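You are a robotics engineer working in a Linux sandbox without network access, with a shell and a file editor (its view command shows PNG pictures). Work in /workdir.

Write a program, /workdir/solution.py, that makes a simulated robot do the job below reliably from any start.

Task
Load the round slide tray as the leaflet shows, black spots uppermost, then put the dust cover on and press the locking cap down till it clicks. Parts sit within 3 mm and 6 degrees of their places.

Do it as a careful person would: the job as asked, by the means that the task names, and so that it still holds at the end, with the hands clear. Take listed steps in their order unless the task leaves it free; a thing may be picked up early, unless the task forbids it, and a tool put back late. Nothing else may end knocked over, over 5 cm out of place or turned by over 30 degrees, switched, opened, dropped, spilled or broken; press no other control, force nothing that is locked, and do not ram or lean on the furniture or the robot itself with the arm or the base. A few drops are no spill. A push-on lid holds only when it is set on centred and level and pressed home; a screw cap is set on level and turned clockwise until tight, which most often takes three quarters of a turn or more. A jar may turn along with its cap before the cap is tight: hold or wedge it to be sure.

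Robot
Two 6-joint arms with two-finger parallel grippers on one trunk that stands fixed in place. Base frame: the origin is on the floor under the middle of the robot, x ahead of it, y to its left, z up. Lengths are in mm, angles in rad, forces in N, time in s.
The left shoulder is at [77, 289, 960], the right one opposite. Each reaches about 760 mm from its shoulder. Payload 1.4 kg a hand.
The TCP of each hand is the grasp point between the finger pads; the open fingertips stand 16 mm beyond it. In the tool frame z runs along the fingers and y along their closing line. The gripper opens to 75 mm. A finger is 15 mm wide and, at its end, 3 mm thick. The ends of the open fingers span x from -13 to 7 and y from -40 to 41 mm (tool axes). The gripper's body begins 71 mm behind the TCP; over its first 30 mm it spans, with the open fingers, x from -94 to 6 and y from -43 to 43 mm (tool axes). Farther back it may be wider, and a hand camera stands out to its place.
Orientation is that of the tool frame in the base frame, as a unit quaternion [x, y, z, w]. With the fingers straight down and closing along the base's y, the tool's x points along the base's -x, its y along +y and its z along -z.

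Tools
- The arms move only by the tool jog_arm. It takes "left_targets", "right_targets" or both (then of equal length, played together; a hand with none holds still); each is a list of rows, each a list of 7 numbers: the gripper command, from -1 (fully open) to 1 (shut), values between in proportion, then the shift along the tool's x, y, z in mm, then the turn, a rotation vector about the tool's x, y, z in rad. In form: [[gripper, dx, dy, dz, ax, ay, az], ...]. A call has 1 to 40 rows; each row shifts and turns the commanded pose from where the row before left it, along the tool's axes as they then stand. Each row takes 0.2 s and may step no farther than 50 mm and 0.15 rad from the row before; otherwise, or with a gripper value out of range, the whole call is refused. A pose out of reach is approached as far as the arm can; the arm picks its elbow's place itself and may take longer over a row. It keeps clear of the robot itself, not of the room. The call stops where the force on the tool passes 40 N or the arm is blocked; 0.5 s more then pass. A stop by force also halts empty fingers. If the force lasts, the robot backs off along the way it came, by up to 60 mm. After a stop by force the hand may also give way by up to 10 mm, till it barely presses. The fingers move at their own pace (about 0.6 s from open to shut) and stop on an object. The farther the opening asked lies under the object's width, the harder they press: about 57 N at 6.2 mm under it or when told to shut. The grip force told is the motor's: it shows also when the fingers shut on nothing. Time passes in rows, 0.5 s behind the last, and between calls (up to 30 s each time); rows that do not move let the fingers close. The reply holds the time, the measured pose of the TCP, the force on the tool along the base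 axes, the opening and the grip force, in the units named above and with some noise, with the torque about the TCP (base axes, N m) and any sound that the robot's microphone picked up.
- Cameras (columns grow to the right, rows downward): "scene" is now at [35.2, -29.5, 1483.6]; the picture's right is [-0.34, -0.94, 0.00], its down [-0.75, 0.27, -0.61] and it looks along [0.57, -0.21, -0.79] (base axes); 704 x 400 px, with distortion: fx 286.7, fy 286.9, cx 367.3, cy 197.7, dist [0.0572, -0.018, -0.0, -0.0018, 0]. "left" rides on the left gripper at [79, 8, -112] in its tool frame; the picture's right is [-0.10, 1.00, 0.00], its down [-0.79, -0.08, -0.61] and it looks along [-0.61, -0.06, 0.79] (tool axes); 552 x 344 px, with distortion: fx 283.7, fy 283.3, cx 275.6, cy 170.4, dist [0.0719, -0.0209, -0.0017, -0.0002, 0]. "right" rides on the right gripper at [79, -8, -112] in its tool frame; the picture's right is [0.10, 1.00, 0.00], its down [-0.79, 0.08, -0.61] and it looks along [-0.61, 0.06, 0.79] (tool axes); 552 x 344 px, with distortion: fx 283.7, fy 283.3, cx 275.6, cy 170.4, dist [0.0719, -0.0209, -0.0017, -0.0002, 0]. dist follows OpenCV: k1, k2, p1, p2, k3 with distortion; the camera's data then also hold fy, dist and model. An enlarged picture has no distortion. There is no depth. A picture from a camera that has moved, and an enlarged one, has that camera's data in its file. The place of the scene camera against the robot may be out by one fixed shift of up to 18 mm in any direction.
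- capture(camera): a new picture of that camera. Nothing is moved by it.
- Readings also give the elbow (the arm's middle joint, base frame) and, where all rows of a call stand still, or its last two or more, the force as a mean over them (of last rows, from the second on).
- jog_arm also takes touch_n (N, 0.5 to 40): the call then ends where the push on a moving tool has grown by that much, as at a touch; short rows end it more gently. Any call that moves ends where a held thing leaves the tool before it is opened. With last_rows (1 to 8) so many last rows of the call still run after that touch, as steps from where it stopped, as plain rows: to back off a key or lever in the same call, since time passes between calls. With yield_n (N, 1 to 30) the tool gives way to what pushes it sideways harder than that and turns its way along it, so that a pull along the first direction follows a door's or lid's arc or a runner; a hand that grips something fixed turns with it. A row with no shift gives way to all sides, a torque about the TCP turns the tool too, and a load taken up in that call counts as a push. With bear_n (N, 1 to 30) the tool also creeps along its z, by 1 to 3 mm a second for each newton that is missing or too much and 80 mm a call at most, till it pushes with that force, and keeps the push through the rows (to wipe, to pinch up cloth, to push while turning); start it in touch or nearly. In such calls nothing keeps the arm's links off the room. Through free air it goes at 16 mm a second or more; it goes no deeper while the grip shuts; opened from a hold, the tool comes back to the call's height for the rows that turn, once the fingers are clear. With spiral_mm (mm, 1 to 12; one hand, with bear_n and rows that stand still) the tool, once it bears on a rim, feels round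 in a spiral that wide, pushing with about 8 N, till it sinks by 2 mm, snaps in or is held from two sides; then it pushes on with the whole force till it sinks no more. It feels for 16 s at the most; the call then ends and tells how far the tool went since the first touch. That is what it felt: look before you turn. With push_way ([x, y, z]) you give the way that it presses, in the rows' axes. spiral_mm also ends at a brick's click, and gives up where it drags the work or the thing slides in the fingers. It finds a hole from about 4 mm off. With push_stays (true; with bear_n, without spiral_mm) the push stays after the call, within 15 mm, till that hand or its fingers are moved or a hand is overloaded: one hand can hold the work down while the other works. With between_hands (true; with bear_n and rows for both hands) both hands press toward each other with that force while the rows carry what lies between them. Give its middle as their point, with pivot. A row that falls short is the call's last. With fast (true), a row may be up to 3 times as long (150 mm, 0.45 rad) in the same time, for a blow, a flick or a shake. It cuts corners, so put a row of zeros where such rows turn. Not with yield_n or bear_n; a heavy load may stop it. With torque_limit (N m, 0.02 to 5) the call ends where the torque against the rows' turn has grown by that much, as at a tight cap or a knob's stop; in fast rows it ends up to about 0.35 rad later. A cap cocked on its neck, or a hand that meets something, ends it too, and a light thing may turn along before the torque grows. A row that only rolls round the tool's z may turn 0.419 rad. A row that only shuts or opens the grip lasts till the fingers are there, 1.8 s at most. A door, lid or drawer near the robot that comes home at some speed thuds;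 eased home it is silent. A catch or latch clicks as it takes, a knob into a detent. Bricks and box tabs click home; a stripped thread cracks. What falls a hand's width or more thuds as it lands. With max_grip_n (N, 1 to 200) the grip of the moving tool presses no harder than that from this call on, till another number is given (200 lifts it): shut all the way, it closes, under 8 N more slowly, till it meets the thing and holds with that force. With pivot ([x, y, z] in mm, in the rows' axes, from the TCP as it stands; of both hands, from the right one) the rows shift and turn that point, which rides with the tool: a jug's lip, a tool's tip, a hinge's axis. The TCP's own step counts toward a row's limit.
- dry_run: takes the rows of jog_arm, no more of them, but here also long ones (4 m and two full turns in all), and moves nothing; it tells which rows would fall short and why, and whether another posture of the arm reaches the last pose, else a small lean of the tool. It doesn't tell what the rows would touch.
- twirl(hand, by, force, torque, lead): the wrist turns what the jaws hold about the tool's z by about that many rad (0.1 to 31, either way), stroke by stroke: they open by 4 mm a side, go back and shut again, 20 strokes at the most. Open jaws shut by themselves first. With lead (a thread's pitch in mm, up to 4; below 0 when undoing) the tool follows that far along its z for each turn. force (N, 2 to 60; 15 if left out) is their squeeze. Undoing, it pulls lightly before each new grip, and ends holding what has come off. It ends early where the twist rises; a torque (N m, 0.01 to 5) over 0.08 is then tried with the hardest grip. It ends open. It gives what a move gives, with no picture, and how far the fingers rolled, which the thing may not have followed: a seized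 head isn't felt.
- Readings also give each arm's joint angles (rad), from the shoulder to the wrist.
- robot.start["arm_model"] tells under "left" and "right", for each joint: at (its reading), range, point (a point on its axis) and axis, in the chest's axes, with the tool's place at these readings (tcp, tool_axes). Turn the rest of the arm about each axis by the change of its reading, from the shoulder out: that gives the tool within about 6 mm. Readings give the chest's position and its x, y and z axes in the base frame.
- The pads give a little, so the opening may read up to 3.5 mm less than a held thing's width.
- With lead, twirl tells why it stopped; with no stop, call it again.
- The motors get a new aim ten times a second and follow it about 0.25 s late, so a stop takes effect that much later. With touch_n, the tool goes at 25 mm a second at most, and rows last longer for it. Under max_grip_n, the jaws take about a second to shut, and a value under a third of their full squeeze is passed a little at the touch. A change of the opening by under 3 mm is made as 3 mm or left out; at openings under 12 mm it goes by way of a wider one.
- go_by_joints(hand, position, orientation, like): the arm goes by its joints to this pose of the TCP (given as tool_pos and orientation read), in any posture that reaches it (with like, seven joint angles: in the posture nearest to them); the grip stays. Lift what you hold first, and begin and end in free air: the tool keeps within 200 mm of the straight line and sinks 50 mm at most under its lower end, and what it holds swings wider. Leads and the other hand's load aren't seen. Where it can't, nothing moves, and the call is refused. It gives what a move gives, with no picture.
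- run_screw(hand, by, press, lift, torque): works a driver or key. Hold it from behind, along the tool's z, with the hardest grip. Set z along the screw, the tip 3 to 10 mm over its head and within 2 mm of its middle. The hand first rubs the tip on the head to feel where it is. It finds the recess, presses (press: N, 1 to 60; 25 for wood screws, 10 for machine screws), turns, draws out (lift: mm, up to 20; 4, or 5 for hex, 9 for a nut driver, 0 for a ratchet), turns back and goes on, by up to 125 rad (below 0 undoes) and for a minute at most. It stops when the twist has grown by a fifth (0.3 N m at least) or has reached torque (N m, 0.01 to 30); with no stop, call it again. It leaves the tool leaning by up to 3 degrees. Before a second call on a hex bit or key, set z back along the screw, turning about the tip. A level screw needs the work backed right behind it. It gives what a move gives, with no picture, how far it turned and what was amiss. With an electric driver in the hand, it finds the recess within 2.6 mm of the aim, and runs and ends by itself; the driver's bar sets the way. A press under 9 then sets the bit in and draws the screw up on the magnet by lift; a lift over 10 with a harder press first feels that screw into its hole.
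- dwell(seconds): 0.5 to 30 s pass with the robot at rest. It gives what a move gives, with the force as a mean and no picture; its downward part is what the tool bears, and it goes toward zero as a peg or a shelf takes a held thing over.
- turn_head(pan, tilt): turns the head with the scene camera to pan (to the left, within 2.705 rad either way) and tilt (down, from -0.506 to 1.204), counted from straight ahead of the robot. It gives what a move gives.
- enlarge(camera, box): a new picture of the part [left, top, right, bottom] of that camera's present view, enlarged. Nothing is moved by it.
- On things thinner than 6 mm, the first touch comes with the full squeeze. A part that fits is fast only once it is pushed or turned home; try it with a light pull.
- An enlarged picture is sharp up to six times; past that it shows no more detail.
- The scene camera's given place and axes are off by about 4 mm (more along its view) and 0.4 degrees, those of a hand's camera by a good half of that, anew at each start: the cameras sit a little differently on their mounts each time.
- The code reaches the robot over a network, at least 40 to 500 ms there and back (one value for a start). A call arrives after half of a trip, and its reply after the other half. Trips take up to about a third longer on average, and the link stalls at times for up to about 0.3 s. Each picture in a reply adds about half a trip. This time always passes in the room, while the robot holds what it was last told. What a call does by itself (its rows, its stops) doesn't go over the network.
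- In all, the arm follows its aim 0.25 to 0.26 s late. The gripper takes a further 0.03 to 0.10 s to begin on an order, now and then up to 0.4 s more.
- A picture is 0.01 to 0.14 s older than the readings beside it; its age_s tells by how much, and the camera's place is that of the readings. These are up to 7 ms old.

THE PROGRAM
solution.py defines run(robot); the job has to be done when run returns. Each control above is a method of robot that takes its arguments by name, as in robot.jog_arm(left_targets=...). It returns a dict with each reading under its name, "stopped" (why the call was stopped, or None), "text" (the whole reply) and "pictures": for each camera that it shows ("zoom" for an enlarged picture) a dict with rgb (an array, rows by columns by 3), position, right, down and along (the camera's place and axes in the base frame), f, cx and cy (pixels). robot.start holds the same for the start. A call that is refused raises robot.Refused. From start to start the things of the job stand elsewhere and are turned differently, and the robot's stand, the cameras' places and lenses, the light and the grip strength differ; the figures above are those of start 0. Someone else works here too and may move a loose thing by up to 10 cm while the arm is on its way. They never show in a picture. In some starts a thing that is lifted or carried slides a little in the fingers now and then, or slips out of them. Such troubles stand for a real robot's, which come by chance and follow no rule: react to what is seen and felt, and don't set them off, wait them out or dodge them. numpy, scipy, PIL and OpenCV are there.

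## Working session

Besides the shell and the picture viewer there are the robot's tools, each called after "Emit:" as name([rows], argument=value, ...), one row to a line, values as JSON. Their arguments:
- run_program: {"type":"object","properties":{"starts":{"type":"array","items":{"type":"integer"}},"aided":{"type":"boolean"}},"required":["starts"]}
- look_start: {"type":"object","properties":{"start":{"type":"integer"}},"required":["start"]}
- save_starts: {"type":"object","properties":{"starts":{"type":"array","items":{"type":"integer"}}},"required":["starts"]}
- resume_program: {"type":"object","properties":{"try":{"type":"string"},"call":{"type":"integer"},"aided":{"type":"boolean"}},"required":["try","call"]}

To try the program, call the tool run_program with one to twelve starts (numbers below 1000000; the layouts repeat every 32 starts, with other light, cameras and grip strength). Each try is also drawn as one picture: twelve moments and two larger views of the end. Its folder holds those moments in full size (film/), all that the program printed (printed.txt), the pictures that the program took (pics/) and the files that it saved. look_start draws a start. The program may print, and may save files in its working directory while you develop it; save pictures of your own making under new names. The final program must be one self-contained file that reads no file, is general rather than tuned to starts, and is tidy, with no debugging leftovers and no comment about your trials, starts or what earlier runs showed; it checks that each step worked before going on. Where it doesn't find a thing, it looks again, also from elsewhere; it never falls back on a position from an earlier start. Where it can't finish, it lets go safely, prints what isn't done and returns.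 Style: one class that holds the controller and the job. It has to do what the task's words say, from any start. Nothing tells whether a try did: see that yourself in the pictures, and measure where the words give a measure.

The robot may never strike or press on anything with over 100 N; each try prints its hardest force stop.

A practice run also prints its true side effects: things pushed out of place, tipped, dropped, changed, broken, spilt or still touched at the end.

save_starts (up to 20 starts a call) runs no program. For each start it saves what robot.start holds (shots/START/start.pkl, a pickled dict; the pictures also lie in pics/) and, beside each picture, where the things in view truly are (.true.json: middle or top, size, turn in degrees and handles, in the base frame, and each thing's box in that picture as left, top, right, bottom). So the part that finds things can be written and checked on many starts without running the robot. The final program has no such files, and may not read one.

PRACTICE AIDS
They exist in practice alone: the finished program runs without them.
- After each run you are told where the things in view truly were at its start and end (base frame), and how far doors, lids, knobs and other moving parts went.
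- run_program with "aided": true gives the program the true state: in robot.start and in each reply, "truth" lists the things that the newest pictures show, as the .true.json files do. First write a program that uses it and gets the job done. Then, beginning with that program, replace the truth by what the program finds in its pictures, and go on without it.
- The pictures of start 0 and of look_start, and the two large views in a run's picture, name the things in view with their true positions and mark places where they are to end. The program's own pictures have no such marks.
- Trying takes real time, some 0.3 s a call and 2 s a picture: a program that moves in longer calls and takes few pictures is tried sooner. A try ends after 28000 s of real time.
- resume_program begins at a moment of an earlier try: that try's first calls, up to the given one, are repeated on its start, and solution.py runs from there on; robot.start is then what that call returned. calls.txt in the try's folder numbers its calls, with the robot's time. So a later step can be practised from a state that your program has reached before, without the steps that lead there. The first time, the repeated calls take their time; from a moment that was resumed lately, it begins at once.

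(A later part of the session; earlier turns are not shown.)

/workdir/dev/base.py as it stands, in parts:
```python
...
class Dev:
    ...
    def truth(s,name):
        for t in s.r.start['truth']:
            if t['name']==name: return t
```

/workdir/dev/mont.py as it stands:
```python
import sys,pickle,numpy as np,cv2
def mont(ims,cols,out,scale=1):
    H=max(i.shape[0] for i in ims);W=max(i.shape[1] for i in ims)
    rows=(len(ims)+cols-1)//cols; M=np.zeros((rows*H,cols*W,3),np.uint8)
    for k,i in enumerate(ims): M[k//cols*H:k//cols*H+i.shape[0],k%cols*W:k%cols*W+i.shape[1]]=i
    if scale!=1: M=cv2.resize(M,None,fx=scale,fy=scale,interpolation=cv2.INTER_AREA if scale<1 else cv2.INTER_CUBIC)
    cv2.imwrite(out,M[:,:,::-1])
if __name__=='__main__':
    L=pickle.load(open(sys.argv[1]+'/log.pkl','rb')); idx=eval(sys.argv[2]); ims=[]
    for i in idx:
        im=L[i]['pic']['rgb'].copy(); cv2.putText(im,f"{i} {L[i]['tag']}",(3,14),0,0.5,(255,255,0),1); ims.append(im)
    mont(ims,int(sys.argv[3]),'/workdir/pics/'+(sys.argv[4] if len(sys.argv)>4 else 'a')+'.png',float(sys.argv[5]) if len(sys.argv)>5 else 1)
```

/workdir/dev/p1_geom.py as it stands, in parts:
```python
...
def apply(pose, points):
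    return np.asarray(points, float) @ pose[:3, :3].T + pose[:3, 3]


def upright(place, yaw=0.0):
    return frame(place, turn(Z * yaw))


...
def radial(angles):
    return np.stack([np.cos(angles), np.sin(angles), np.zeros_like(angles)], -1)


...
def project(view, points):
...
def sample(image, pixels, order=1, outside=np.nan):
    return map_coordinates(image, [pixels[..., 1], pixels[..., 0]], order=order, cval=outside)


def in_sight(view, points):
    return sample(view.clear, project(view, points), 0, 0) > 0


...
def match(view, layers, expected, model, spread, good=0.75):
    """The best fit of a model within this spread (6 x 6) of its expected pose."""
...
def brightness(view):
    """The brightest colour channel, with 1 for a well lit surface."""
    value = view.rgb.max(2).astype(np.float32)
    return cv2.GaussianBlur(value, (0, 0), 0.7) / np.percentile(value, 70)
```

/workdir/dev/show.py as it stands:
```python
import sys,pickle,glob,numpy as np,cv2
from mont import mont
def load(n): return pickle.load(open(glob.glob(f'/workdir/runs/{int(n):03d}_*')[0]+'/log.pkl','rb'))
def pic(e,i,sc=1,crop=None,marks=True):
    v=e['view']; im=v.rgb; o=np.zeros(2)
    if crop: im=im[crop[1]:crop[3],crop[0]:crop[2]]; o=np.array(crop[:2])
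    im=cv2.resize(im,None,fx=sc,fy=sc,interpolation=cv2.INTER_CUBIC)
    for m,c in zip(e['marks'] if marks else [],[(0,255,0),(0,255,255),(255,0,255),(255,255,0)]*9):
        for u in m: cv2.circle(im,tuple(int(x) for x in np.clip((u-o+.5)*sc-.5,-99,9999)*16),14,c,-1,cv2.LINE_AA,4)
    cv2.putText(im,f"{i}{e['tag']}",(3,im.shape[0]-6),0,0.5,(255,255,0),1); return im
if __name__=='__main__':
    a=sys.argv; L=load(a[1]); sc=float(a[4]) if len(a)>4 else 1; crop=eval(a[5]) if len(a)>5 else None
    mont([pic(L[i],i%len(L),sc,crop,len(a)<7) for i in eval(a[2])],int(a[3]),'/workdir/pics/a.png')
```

Emit:
run_program(starts=[8,9,10,11,12,13,14,15], aided=true)

```text
start 8: the program ran to its end; ended at 58 s after 33 calls; force stops 0; side effects: none; picture: runs/013_start8/film.png
truly, at the start (base frame, mm): round slide tray middle [481.0, -162.0, 784.0], turned -115.0 degrees; blue slide middle [516.0, 85.0, 771.0], turned -64.0 degrees; yellow slide middle [469.0, 182.0, 771.0], turned -64.0 degrees; red slide middle [547.0, 20.0, 771.0], turned -64.0 degrees; white slide middle [438.0, 247.0, 771.0], turned -64.0 degrees; green slide middle [485.0, 150.0, 771.0], turned -64.0 degrees; orange slide middle [531.0, 52.0, 771.0], turned -64.0 degrees; purple slide middle [453.0, 215.0, 771.0], turned -64.0 degrees; pink slide middle [500.0, 117.0, 771.0], turned -64.0 degrees; dust cover middle [483.0, -491.0, 757.0], turned -124.0 degrees; locking cap middle [630.0, -49.0, 750.0], turned -180.0 degrees; black divider middle [444.0, 630.0, 756.0], turned -90.0 degrees; slide sorter middle [492.0, 133.0, 751.0], turned -64.0 degrees; front cover middle [535.0, 630.0, 756.0], turned -90.0 degrees; yellow ticket pad middle [448.0, 800.0, 758.0], turned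 -90.0 degrees; ribbed board middle [535.0, 715.0, 747.0], turned -90.0 degrees
truly, at the end (base frame, mm): round slide tray middle [500.0, -244.0, 784.0], turned -121.0 degrees; blue slide middle [516.0, 85.0, 771.0], turned -64.0 degrees; yellow slide middle [469.0, 182.0, 771.0], turned -64.0 degrees; red slide middle [547.0, 20.0, 771.0], turned -64.0 degrees; white slide middle [438.0, 247.0, 771.0], turned -64.0 degrees; green slide middle [485.0, 150.0, 771.0], turned -64.0 degrees; orange slide middle [531.0, 52.0, 771.0], turned -64.0 degrees; purple slide middle [453.0, 215.0, 771.0], turned -64.0 degrees; pink slide middle [500.0, 117.0, 771.0], turned -64.0 degrees; dust cover middle [483.0, -491.0, 757.0], turned -124.0 degrees; locking cap middle [630.0, -49.0, 750.0], turned -180.0 degrees; black divider middle [444.0, 630.0, 756.0], turned -90.0 degrees

start 9: the program ran to its end; ended at 68 s after 33 calls; force stops 0; side effects: none; picture: runs/013_start9/film.png
truly, at the start (base frame, mm): round slide tray middle [553.0, -170.0, 784.0], turned -100.0 degrees; blue slide middle [513.0, 117.0, 771.0], turned -110.0 degrees; yellow slide middle [550.0, 218.0, 771.0], turned -110.0 degrees; red slide middle [487.0, 50.0, 771.0], turned -110.0 degrees; white slide middle [575.0, 286.0, 771.0], turned -110.0 degrees; green slide middle [538.0, 185.0, 771.0], turned -110.0 degrees; orange slide middle [500.0, 83.0, 771.0], turned -110.0 degrees; purple slide middle [563.0, 252.0, 771.0], turned -110.0 degrees; pink slide middle [525.0, 151.0, 771.0], turned -110.0 degrees; dust cover middle [525.0, -546.0, 757.0], turned -24.0 degrees; locking cap middle [419.0, -319.0, 750.0], turned -9.0 degrees; black divider middle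 [445.0, 580.0, 756.0], turned -90.0 degrees; front cover middle [535.0, 580.0, 756.0], turned -90.0 degrees; yellow ticket pad middle [448.0, 750.0, 758.0], turned -90.0 degrees; slide sorter middle [531.0, 168.0, 751.0], turned -110.0 degrees; ribbed board middle [535.0, 665.0, 747.0], turned -90.0 degrees
truly, at the end (base frame, mm): round slide tray middle [553.0, -170.0, 784.0], turned -100.0 degrees; blue slide middle [513.0, 117.0, 771.0], turned -110.0 degrees; yellow slide middle [550.0, 218.0, 771.0], turned -110.0 degrees; red slide middle [487.0, 50.0, 771.0], turned -110.0 degrees; white slide middle [575.0, 286.0, 771.0], turned -110.0 degrees; green slide middle [538.0, 185.0, 771.0], turned -110.0 degrees; orange slide middle [500.0, 83.0, 771.0], turned -110.0 degrees; purple slide middle [563.0, 252.0, 771.0], turned -110.0 degrees; pink slide middle [525.0, 151.0, 771.0], turned -110.0 degrees; dust cover middle [525.0, -546.0, 757.0], turned -24.0 degrees; locking cap middle [419.0, -319.0, 750.0], turned -9.0 degrees; black divider middle [445.0, 580.0, 756.0], turned -90.0 degrees

start 10: the program ran to its end; ended at 51 s after 33 calls; force stops 0; side effects: none; picture: runs/013_start10/film.png
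truly, at the start (base frame, mm): round slide tray middle [441.0, -117.0, 784.0], turned 76.0 degrees; blue slide middle [504.0, 182.0, 771.0], turned -83.0 degrees; yellow slide middle [490.0, 289.0, 771.0], turned -83.0 degrees; red slide middle [513.0, 111.0, 771.0], turned -83.0 degrees; white slide middle [481.0, 361.0, 771.0], turned -83.0 degrees; green slide middle [495.0, 253.0, 771.0], turned -83.0 degrees; orange slide middle [509.0, 146.0, 771.0], turned -83.0 degrees; purple slide middle [486.0, 325.0, 771.0], turned -83.0 degrees; pink slide middle [499.0, 218.0, 771.0], turned -83.0 degrees; dust cover middle [411.0, -366.0, 757.0], turned -104.0 degrees; locking cap middle [590.0, -184.0, 750.0], turned 153.0 degrees; black divider middle [395.0, 680.0, 756.0], turned -90.0 degrees; front cover middle [485.0, 680.0, 756.0], turned -90.0 degrees
truly, at the end (base frame, mm): round slide tray middle [441.0, -117.0, 784.0], turned 76.0 degrees; blue slide middle [504.0, 182.0, 771.0], turned -83.0 degrees; yellow slide middle [490.0, 289.0, 771.0], turned -83.0 degrees; red slide middle [513.0, 111.0, 771.0], turned -83.0 degrees; white slide middle [481.0, 361.0, 771.0], turned -83.0 degrees; green slide middle [495.0, 253.0, 771.0], turned -83.0 degrees; orange slide middle [509.0, 146.0, 771.0], turned -83.0 degrees; purple slide middle [486.0, 325.0, 771.0], turned -83.0 degrees; pink slide middle [499.0, 218.0, 771.0], turned -83.0 degrees; dust cover middle [411.0, -366.0, 757.0], turned -104.0 degrees; locking cap middle [590.0, -184.0, 750.0], turned 153.0 degrees; black divider middle [395.0, 680.0, 756.0], turned -90.0 degrees

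start 11: the program ran to its end; ended at 56 s after 33 calls; force stops 0; side effects: none; picture: runs/013_start11/film.png
truly, at the start (base frame, mm): round slide tray middle [547.0, -133.0, 784.0], turned 90.0 degrees; blue slide middle [571.0, 175.0, 771.0], turned -91.0 degrees; yellow slide middle [573.0, 283.0, 771.0], turned -91.0 degrees; red slide middle [570.0, 103.0, 771.0], turned -91.0 degrees; white slide middle [575.0, 355.0, 771.0], turned -91.0 degrees; green slide middle [573.0, 247.0, 771.0], turned -91.0 degrees; orange slide middle [571.0, 139.0, 771.0], turned -91.0 degrees; purple slide middle [574.0, 319.0, 771.0], turned -91.0 degrees; pink slide middle [572.0, 211.0, 771.0], turned -91.0 degrees; dust cover middle [532.0, -352.0, 757.0], turned -90.0 degrees; locking cap middle [396.0, -307.0, 750.0], turned -176.0 degrees; black divider middle [445.0, 630.0, 756.0], turned -90.0 degrees; front cover middle [535.0, 630.0, 756.0], turned -90.0 degrees; yellow ticket pad middle [448.0, 800.0, 758.0], turned -90.0 degrees; ribbed board middle [535.0, 715.0, 747.0], turned -90.0 degrees
truly, at the end (base frame, mm): round slide tray middle [547.0, -133.0, 784.0], turned 90.0 degrees; blue slide middle [571.0, 175.0, 771.0], turned -91.0 degrees; yellow slide middle [573.0, 283.0, 771.0], turned -91.0 degrees; red slide middle [570.0, 103.0, 771.0], turned -91.0 degrees; white slide middle [575.0, 355.0, 771.0], turned -91.0 degrees; green slide middle [573.0, 247.0, 771.0], turned -91.0 degrees; orange slide middle [571.0, 139.0, 771.0], turned -91.0 degrees; purple slide middle [574.0, 319.0, 771.0], turned -91.0 degrees; pink slide middle [572.0, 211.0, 771.0], turned -91.0 degrees; dust cover middle [532.0, -352.0, 757.0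], turned -90.0 degrees; locking cap middle [396.0, -307.0, 750.0], turned -176.0 degrees; black divider middle [445.0, 630.0, 756.0], turned -90.0 degrees

start 12: the program ran to its end; ended at 60 s after 33 calls; force stops 0; side effects: none; picture: runs/013_start12/film.png
truly, at the start (base frame, mm): round slide tray middle [525.0, -131.0, 784.0], turned -33.0 degrees; blue slide middle [587.0, 110.0, 771.0], turned -62.0 degrees; yellow slide middle [536.0, 205.0, 771.0], turned -62.0 degrees; red slide middle [621.0, 47.0, 771.0], turned -62.0 degrees; white slide middle [501.0, 269.0, 771.0], turned -62.0 degrees; green slide middle [553.0, 173.0, 771.0], turned -62.0 degrees; orange slide middle [604.0, 78.0, 771.0], turned -62.0 degrees; purple slide middle [518.0, 237.0, 771.0], turned -62.0 degrees; pink slide middle [570.0, 142.0, 771.0], turned -62.0 degrees; dust cover middle [492.0, -486.0, 757.0], turned 0.0 degrees; locking cap middle [439.0, -326.0, 750.0], turned 106.0 degrees; black divider middle [445.0, 630.0, 756.0], turned -90.0 degrees; front cover middle [535.0, 630.0, 756.0], turned -90.0 degrees; ribbed board middle [535.0, 715.0, 747.0], turned -90.0 degrees; yellow ticket pad middle [448.0, 800.0, 758.0], turned -90.0 degrees; slide sorter middle [561.0, 158.0, 751.0], turned -62.0 degrees
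truly, at the end (base frame, mm): round slide tray middle [563.0, -183.0, 784.0], turned -33.0 degrees; blue slide middle [587.0, 110.0, 771.0], turned -62.0 degrees; yellow slide middle [536.0, 205.0, 771.0], turned -62.0 degrees; red slide middle [621.0, 47.0, 771.0], turned -62.0 degrees; white slide middle [501.0, 269.0, 771.0], turned -62.0 degrees; green slide middle [553.0, 173.0, 771.0], turned -62.0 degrees; orange slide middle [604.0, 78.0, 771.0], turned -62.0 degrees; purple slide middle [518.0, 237.0, 771.0], turned -62.0 degrees; pink slide middle [570.0, 142.0, 771.0], turned -62.0 degrees; dust cover middle [492.0, -486.0, 757.0], turned 0.0 degrees; locking cap middle [439.0, -326.0, 750.0], turned 106.0 degrees; black divider middle [445.0, 630.0, 756.0], turned -90.0 degrees

start 13: the program ran to its end; ended at 54 s after 33 calls; force stops 0; side effects: none; picture: runs/013_start13/film.png
truly, at the start (base frame, mm): round slide tray middle [378.0, -191.0, 784.0], turned 61.0 degrees; blue slide middle [537.0, 69.0, 771.0], turned -75.0 degrees; yellow slide middle [508.0, 173.0, 771.0], turned -75.0 degrees; red slide middle [556.0, 0.0, 771.0], turned -75.0 degrees; white slide middle [489.0, 243.0, 771.0], turned -75.0 degrees; green slide middle [518.0, 139.0, 771.0], turned -75.0 degrees; orange slide middle [547.0, 34.0, 771.0], turned -75.0 degrees; purple slide middle [499.0, 208.0, 771.0], turned -75.0 degrees; pink slide middle [527.0, 104.0, 771.0], turned -75.0 degrees; dust cover middle [478.0, -460.0, 757.0], turned -100.0 degrees; locking cap middle [564.0, -172.0, 750.0], turned 158.0 degrees; black divider middle [395.0, 580.0, 756.0], turned -90.0 degrees; front cover middle [485.0, 580.0, 756.0], turned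 -90.0 degrees; ribbed board middle [485.0, 665.0, 747.0], turned -90.0 degrees; yellow ticket pad middle [398.0, 750.0, 758.0], turned -90.0 degrees; blue ticket pad middle [572.0, 580.0, 758.0], turned -90.0 degrees
truly, at the end (base frame, mm): round slide tray middle [378.0, -191.0, 784.0], turned 61.0 degrees; blue slide middle [537.0, 69.0, 771.0], turned -75.0 degrees; yellow slide middle [508.0, 173.0, 771.0], turned -75.0 degrees; red slide middle [556.0, 0.0, 771.0], turned -75.0 degrees; white slide middle [489.0, 243.0, 771.0], turned -75.0 degrees; green slide middle [518.0, 139.0, 771.0], turned -75.0 degrees; orange slide middle [547.0, 34.0, 771.0], turned -75.0 degrees; purple slide middle [499.0, 208.0, 771.0], turned -75.0 degrees; pink slide middle [527.0, 104.0, 771.0], turned -75.0 degrees; dust cover middle [478.0, -460.0, 757.0], turned -100.0 degrees; locking cap middle [564.0, -172.0, 750.0], turned 158.0 degrees; black divider middle [395.0, 580.0, 756.0], turned -90.0 degrees; front cover middle [485.0, 580.0, 756.0], turned -90.0 degrees

start 14: the program ran to its end; ended at 58 s after 33 calls; force stops 0; side effects: none; picture: runs/013_start14/film.png
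truly, at the start (base frame, mm): round slide tray middle [471.0, -101.0, 784.0], turned 129.0 degrees; blue slide middle [475.0, 227.0, 771.0], turned -119.0 degrees; yellow slide middle [527.0, 322.0, 771.0], turned -119.0 degrees; red slide middle [440.0, 164.0, 771.0], turned -119.0 degrees; white slide middle [562.0, 385.0, 771.0], turned -119.0 degrees; green slide middle [509.0, 290.0, 771.0], turned -119.0 degrees; orange slide middle [457.0, 196.0, 771.0], turned -119.0 degrees; purple slide middle [544.0, 353.0, 771.0], turned -119.0 degrees; pink slide middle [492.0, 259.0, 771.0], turned -119.0 degrees; dust cover middle [484.0, -376.0, 757.0], turned 50.0 degrees; locking cap middle [316.0, -305.0, 750.0], turned 169.0 degrees; black divider middle [395.0, 680.0, 756.0], turned -90.0 degrees; front cover middle [485.0, 680.0, 756.0], turned -90.0 degrees; slide sorter middle [501.0, 275.0, 751.0], turned -119.0 degrees; ribbed board middle [485.0, 765.0, 747.0], turned -90.0 degrees; yellow ticket pad middle [398.0, 850.0, 758.0], turned -90.0 degrees
truly, at the end (base frame, mm): round slide tray middle [465.0, -7.0, 784.0], turned 120.0 degrees; blue slide middle [475.0, 227.0, 771.0], turned -119.0 degrees; yellow slide middle [527.0, 322.0, 771.0], turned -119.0 degrees; red slide middle [440.0, 164.0, 771.0], turned -119.0 degrees; white slide middle [562.0, 385.0, 771.0], turned -119.0 degrees; green slide middle [509.0, 290.0, 771.0], turned -119.0 degrees; orange slide middle [457.0, 196.0, 771.0], turned -119.0 degrees; purple slide middle [544.0, 353.0, 771.0], turned -119.0 degrees; pink slide middle [492.0, 259.0, 771.0], turned -119.0 degrees; dust cover middle [484.0, -376.0, 757.0], turned 50.0 degrees; locking cap middle [316.0, -305.0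, 750.0], turned 169.0 degrees; black divider middle [395.0, 680.0, 756.0], turned -90.0 degrees

start 15: the program ran to its end; ended at 52 s after 33 calls; force stops 0; side effects: none; picture: runs/013_start15/film.png
truly, at the start (base frame, mm): round slide tray middle [430.0, -194.0, 784.0], turned -112.0 degrees; blue slide middle [519.0, 61.0, 771.0], turned -153.0 degrees; yellow slide middle [615.0, 111.0, 771.0], turned -153.0 degrees; red slide middle [455.0, 28.0, 771.0], turned -153.0 degrees; white slide middle [678.0, 144.0, 771.0], turned -153.0 degrees; green slide middle [583.0, 95.0, 771.0], turned -153.0 degrees; orange slide middle [487.0, 45.0, 771.0], turned -153.0 degrees; purple slide middle [646.0, 128.0, 771.0], turned -153.0 degrees; pink slide middle [551.0, 78.0, 771.0], turned -153.0 degrees; dust cover middle [184.0, -435.0, 757.0], turned -61.0 degrees; locking cap middle [249.0, -286.0, 750.0], turned 90.0 degrees; type leaflet middle [468.0, -503.0, 873.0], turned 45.0 degrees; slide sorter middle [567.0, 86.0, 751.0], turned -153.0 degrees
truly, at the end (base frame, mm): round slide tray middle [430.0, -194.0, 784.0], turned -112.0 degrees; blue slide middle [519.0, 61.0, 771.0], turned -153.0 degrees; yellow slide middle [615.0, 111.0, 771.0], turned -153.0 degrees; red slide middle [455.0, 28.0, 771.0], turned -153.0 degrees; white slide middle [678.0, 144.0, 771.0], turned -153.0 degrees; green slide middle [583.0, 95.0, 771.0], turned -153.0 degrees; orange slide middle [487.0, 45.0, 771.0], turned -153.0 degrees; purple slide middle [646.0, 128.0, 771.0], turned -153.0 degrees; pink slide middle [551.0, 78.0, 771.0], turned -153.0 degrees; dust cover middle [184.0, -435.0, 757.0], turned -61.0 degrees;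 locking cap middle [249.0, -286.0, 750.0], turned 90.0 degrees; type leaflet middle [468.0, -503.0, 873.0], turned 45.0 degrees
```

```bash
cd /workdir; for n in 8 12 14; do grep '#' runs/013_start$n/trace.txt; done; cd dev; python3 - <<'E'
import pickle
from show import pic,mont
o=[]
for n in (8,12,14):
    L=pickle.load(open(f'../runs/013_start{n}/log.pkl','rb')); o+=[pic(L[i],i,0.72) for i in (5,6,7,10)]
mont(o,4,'/workdir/pics/a.png')
E
```

```text
#5 16.1 left tray n=64 share=0.22 [-15.7   41.55  33.84] [ 3.45  3.49 -4.8 ]
#6 19.3 left tray n=59 share=0.21 [-21.43  62.26  20.82] [ 2.64  3.41 -4.44]
#7 23.9 left tray n=33 share=0.12 [22.92 19.34 -8.11] [ 0.07 -1.14 -7.18]
#10 38.0 right tray n=294 share=0.90 [-60.24  50.64   7.02] [-1.82  1.94 -2.97]
#11 41.2 right tray n=204 share=0.90 [ 1.07 -1.19  1.58] [-0.51  0.48 -0.24]
#12 45.5 right tray n=245 share=0.86 [-0.71  1.57  1.29] [ 0.26  0.05 -0.26]
#5 16.6 left tray n=95 share=0.38 [ 9.98 12.43 27.77] [-1.37 -1.74  1.41]
#6 20.0 left tray n=58 share=0.21 [19.78 28.62 10.74] [ 3.17  1.68 -1.33]
#7 24.8 left tray n=230 share=0.91 [22.08 58.26  1.64] [-1.48 -2.07  1.39]
#10 41.1 right tray n=312 share=0.89 [ 7.45 -6.55 -1.49] [-1.83 -1.17  2.63]
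#11 44.1 right tray n=287 share=0.82 [-0.04 -1.41  0.82] [ 0.33  0.17 -0.23]
#12 48.6 right tray n=276 share=0.88 [0.97 0.9  0.34] [-0.22  0.29  0.25]
#5 16.5 left tray n=50 share=0.24 [ 62.11  54.23 -27.71] [ 8.45 -6.31  7.59]
#6 19.7 left tray n=37 share=0.11 [-5.19  5.61  2.88] [ 3.2  -1.67 -4.52]
#7 24.3 left tray n=39 share=0.13 [-52.61  38.02 -12.93] [ 3.74  2.65 -6.91]
#10 38.7 right tray n=67 share=0.19 [29.9  67.46  4.99] [ 4.72 -3.25  3.55]
#11 41.9 right tray n=48 share=0.16 [30.1  81.14 10.95] [ 6.82 -2.82  2.36]
#12 46.5 right tray n=70 share=0.24 [52.49 55.51 -8.  ] [ 7.33 -2.3   1.95]
```

View /workdir/pics/a.png

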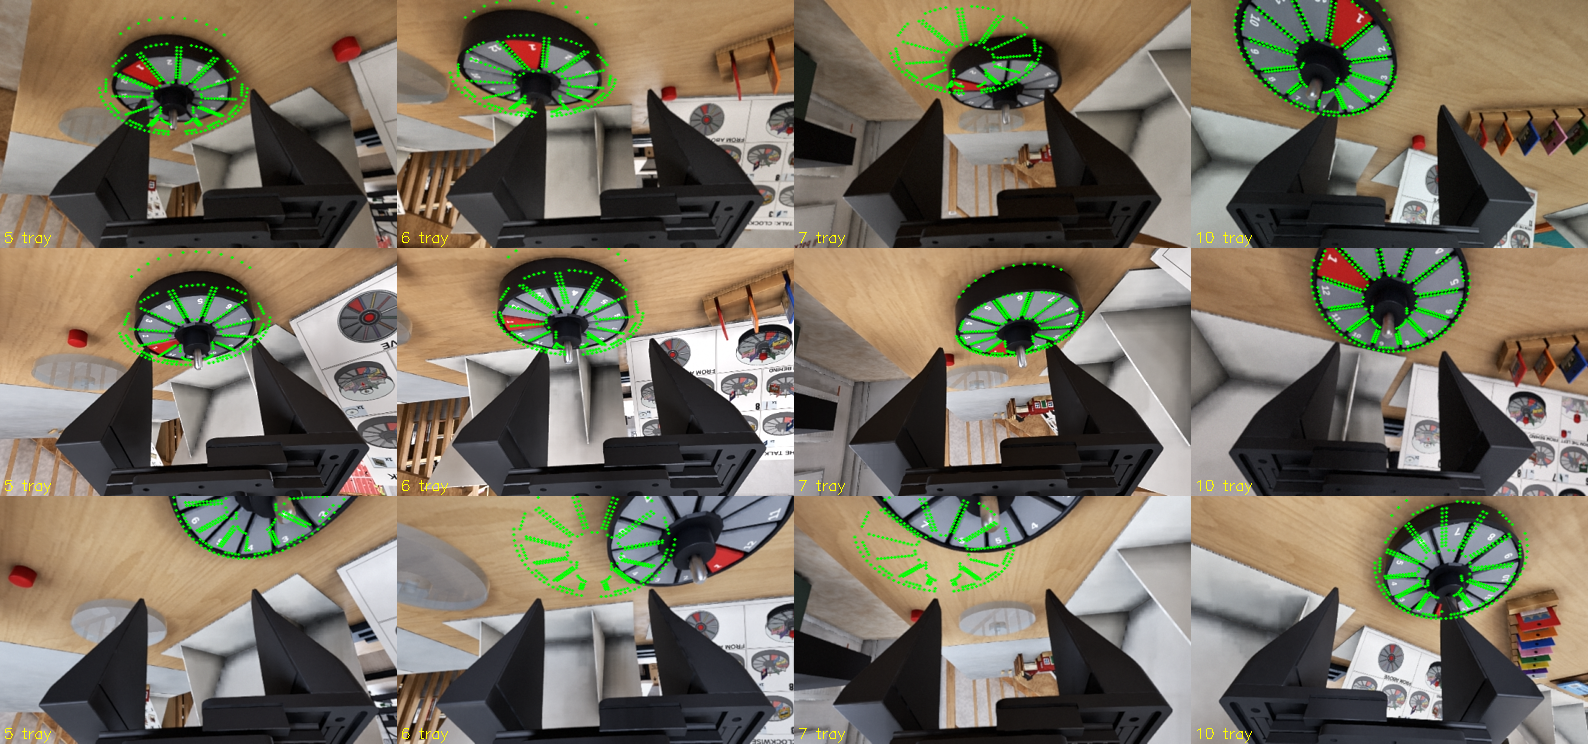

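```bash
cd /workdir/dev; cat > data.py <<'E'
import pickle,glob,numpy as np
def dset(n):
    d=f'/workdir/runs/{12 if n<8 else 13:03d}_start{n}'
    L=pickle.load(open(d+'/log.pkl','rb')); tr,start=pickle.load(open(d+'/truth.pkl','rb'))
    a,b=np.array(tr['red slide']['centre']),np.array(tr['white slide']['centre']); tr['slide sorter']=dict(centre=(a+b)/2-[0,0,20],yaw=np.degrees(np.arctan2(*(a-b)[1::-1])))
    return L,tr,start
E
python3 - <<'E'
from data import *; from show import pic,mont
mont([pic(dset(n)[0][0],n,1,(80,40,630,330)) for n in (0,2,3,7,9,10,11,13,15)],3,'/workdir/pics/a.png')
E
```

```text
(no output)
```

View /workdir/pics/a.png

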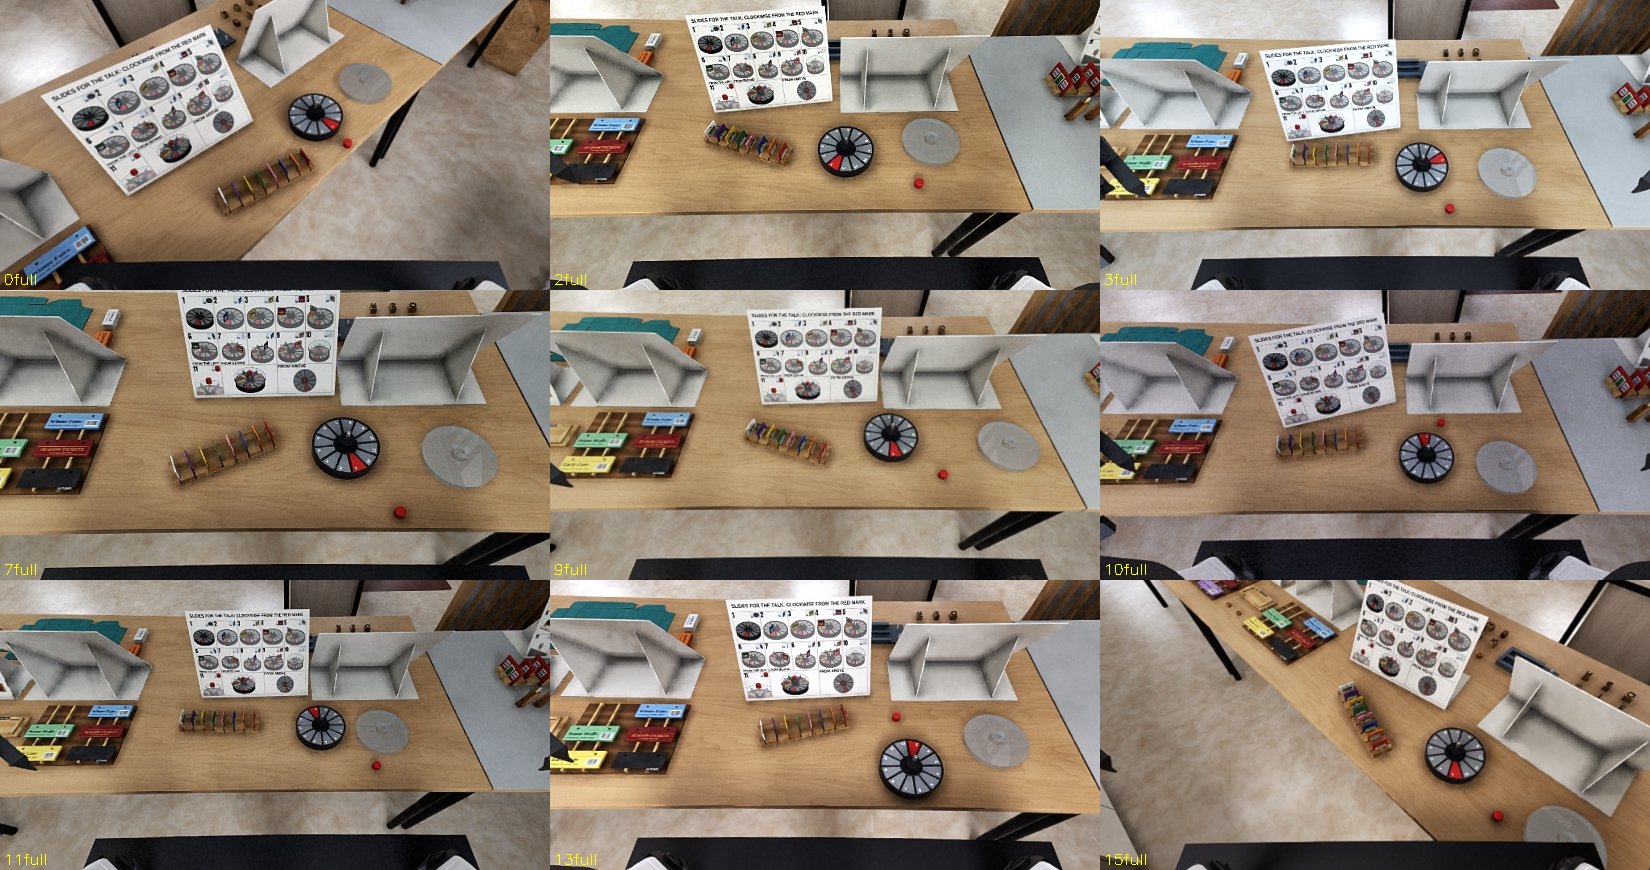

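```bash
cd /workdir/dev; python3 - <<'E'
from data import *; from show import pic,mont
import cv2
o=[]
for n in (0,9,10,15):
    L=dset(n)[0]
    for i,e in enumerate(L):
        if (e['view'].camera=='scene' and e['tag'] in('slide sorter','dust cover')) : o.append(cv2.resize(pic(e,n),(414,240),interpolation=cv2.INTER_AREA))
    for t in ('dust cover','locking cap'):
        e=[e for e in L if e['view'].camera=='right' and e['tag']==t]
        o.append(cv2.resize(pic(e[-1],n),(414,258),interpolation=cv2.INTER_AREA)[:240] if e else np.zeros((240,414,3),np.uint8))
mont(o,4,'/workdir/pics/a.png')
E
```

```text
(no output)
```

View /workdir/pics/a.png

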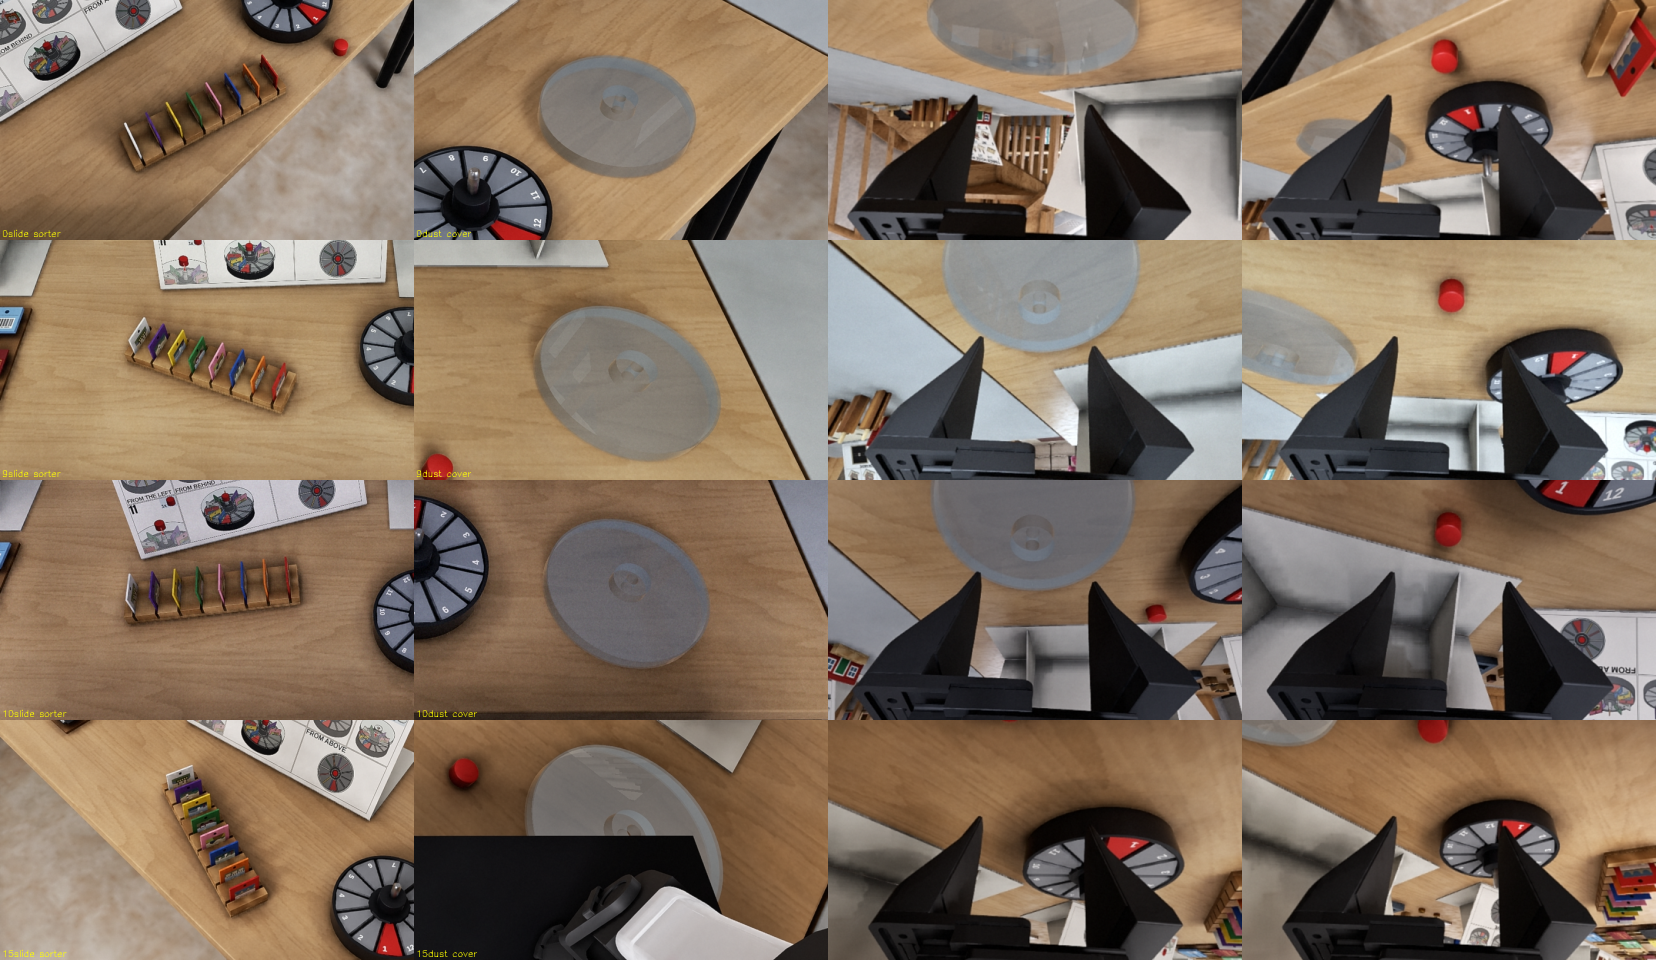

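```bash
cd /workdir/dev; cat > t7.py <<'E'
from data import *; from sol import *
np.set_printoptions(precision=2,suppress=True,linewidth=190)
for n in range(16):
    L,tr,st=dset(n); t=tr['round slide tray']; T0=upright([*t['centre'][:2],740],(t['yaw']-90)*DEG); out=''
    for i,e in enumerate(L):
        v=e['view']
        if not(e['tag']==' tray' or e['tag']=='round slide tray'): continue
        T=T0 if v.camera=='scene' else e['places']['tray']
        f=match(v,[brightness(v)],T,tray_edges,np.diag([15,15,8,.02,.02,.06])**2)
        if f.share<.7: continue
        a=(0.5-np.arange(1,12))*PITCH; P=np.vstack([radial(a)*r+Z*30 for r in (45,52,60)]); P=apply(f.pose,P); P=P[in_sight(v,P)]
        W=apply(f.pose,np.vstack([radial(np.arange(0,6.28,.1))*r for r in (125,140)])); W=W[in_sight(v,W)]
        g,w=[np.median(np.stack([sample(v.rgb[...,c].astype(float),project(v,Q)) for c in range(3)],1),0) for Q in(P,W)]
        if i in(1,5,7,10,12) : out+=f" {v.camera[0]} {g[1]:3.0f} {g[0]/g[1]:.2f} {g[2]/g[1]:.2f}/{w[1]:3.0f} {w[0]/w[1]:.2f} {w[2]/w[1]:.2f}|"
    print(f'{n:2d}',out)
E
python3 t7.py
```

```text
 0  s 120 0.96 1.10/131 1.27 0.72| l 118 1.03 1.07/103 1.26 0.78| l 111 1.03 1.06/108 1.19 0.80| r 126 0.97 1.09/131 1.27 0.75| r 122 0.97 1.09/117 1.18 0.77|
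 1  s 114 0.98 1.09/121 1.32 0.70| l 122 1.00 1.08/100 1.34 0.77| l 113 1.00 1.10/120 1.18 0.74| r 132 0.99 1.13/137 1.29 0.74| r 137 1.00 1.13/126 1.25 0.80|
 2  s 132 0.94 1.05/141 1.23 0.69| l 128 0.92 1.06/133 1.24 0.69| l 128 0.94 1.06/122 1.14 0.70| r 131 0.94 1.08/141 1.22 0.71| r 135 0.94 1.07/138 1.24 0.74|
 3  s 155 0.92 1.12/148 1.18 0.76| l 166 0.93 1.09/164 1.16 0.77| r 172 0.90 1.11/171 1.12 0.79|
 4  s 120 1.00 1.05/119 1.32 0.68| l 131 0.98 1.04/125 1.24 0.71| r 131 0.98 1.06/125 1.30 0.71|
 5  s 121 0.99 1.06/126 1.29 0.69| l 122 1.02 1.02/124 1.34 0.67| l 130 1.03 1.02/124 1.30 0.71| r 123 0.97 1.08/127 1.23 0.73| r 120 0.98 1.08/116 1.26 0.73|
 6  s 123 0.92 1.10/132 1.24 0.72| l 127 0.93 1.08/106 1.16 0.77| l 124 0.92 1.08/120 1.08 0.82| r 118 0.89 1.14/120 1.18 0.75| r 123 0.91 1.15/106 1.08 0.84|
 7  s 119 0.94 1.09/114 1.26 0.70| l 137 0.95 1.07/129 1.24 0.70| l 121 0.95 1.07/105 1.12 0.76| r 130 0.93 1.09/126 1.23 0.73| r 134 0.92 1.07/125 1.21 0.72|
 8  s 128 0.97 1.06/127 1.29 0.69| r 119 0.93 1.08/130 1.21 0.74|
 9  s 131 0.96 1.06/137 1.23 0.71| l 141 0.93 1.06/134 1.06 0.80| l 149 0.94 1.07/136 1.04 0.97| r 163 0.92 1.10/161 1.17 0.77| r 171 0.91 1.10/166 1.17 0.77|
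10  s 115 0.96 1.17/106 1.29 0.76| l 136 0.94 1.12/124 1.26 0.73| l 141 0.95 1.12/114 1.26 0.75| r 103 0.96 1.13/100 1.26 0.75| r 106 0.97 1.13/102 1.25 0.76|
11  s 105 0.94 1.10/108 1.28 0.74| l 120 0.92 1.12/108 1.07 0.76| l 137 0.92 1.12/111 1.07 0.87| r 107 0.93 1.10/101 1.25 0.71| r 121 0.93 1.09/107 1.20 0.76|
12  s 136 0.98 1.09/140 1.27 0.72| l 137 0.98 1.10/142 1.27 0.76| l 144 0.98 1.10/146 1.21 0.81| r 123 1.00 1.11/132 1.25 0.74| r 133 0.97 1.10/132 1.28 0.77|
13  s 144 0.98 1.09/131 1.30 0.72| l 145 1.01 1.04/128 1.36 0.69| l 149 1.01 1.04/125 1.19 0.79| r 133 0.98 1.05/130 1.27 0.71| r 122 0.99 1.05/122 1.24 0.73|
14  s 137 0.95 1.11/137 1.23 0.75|
15  s 122 1.00 1.04/117 1.33 0.69| l 126 1.04 1.02/122 1.35 0.68| l 128 1.05 1.01/118 1.26 0.68| r 119 1.01 1.04/126 1.31 0.68| r 130 1.01 1.04/112 1.32 0.77|
```

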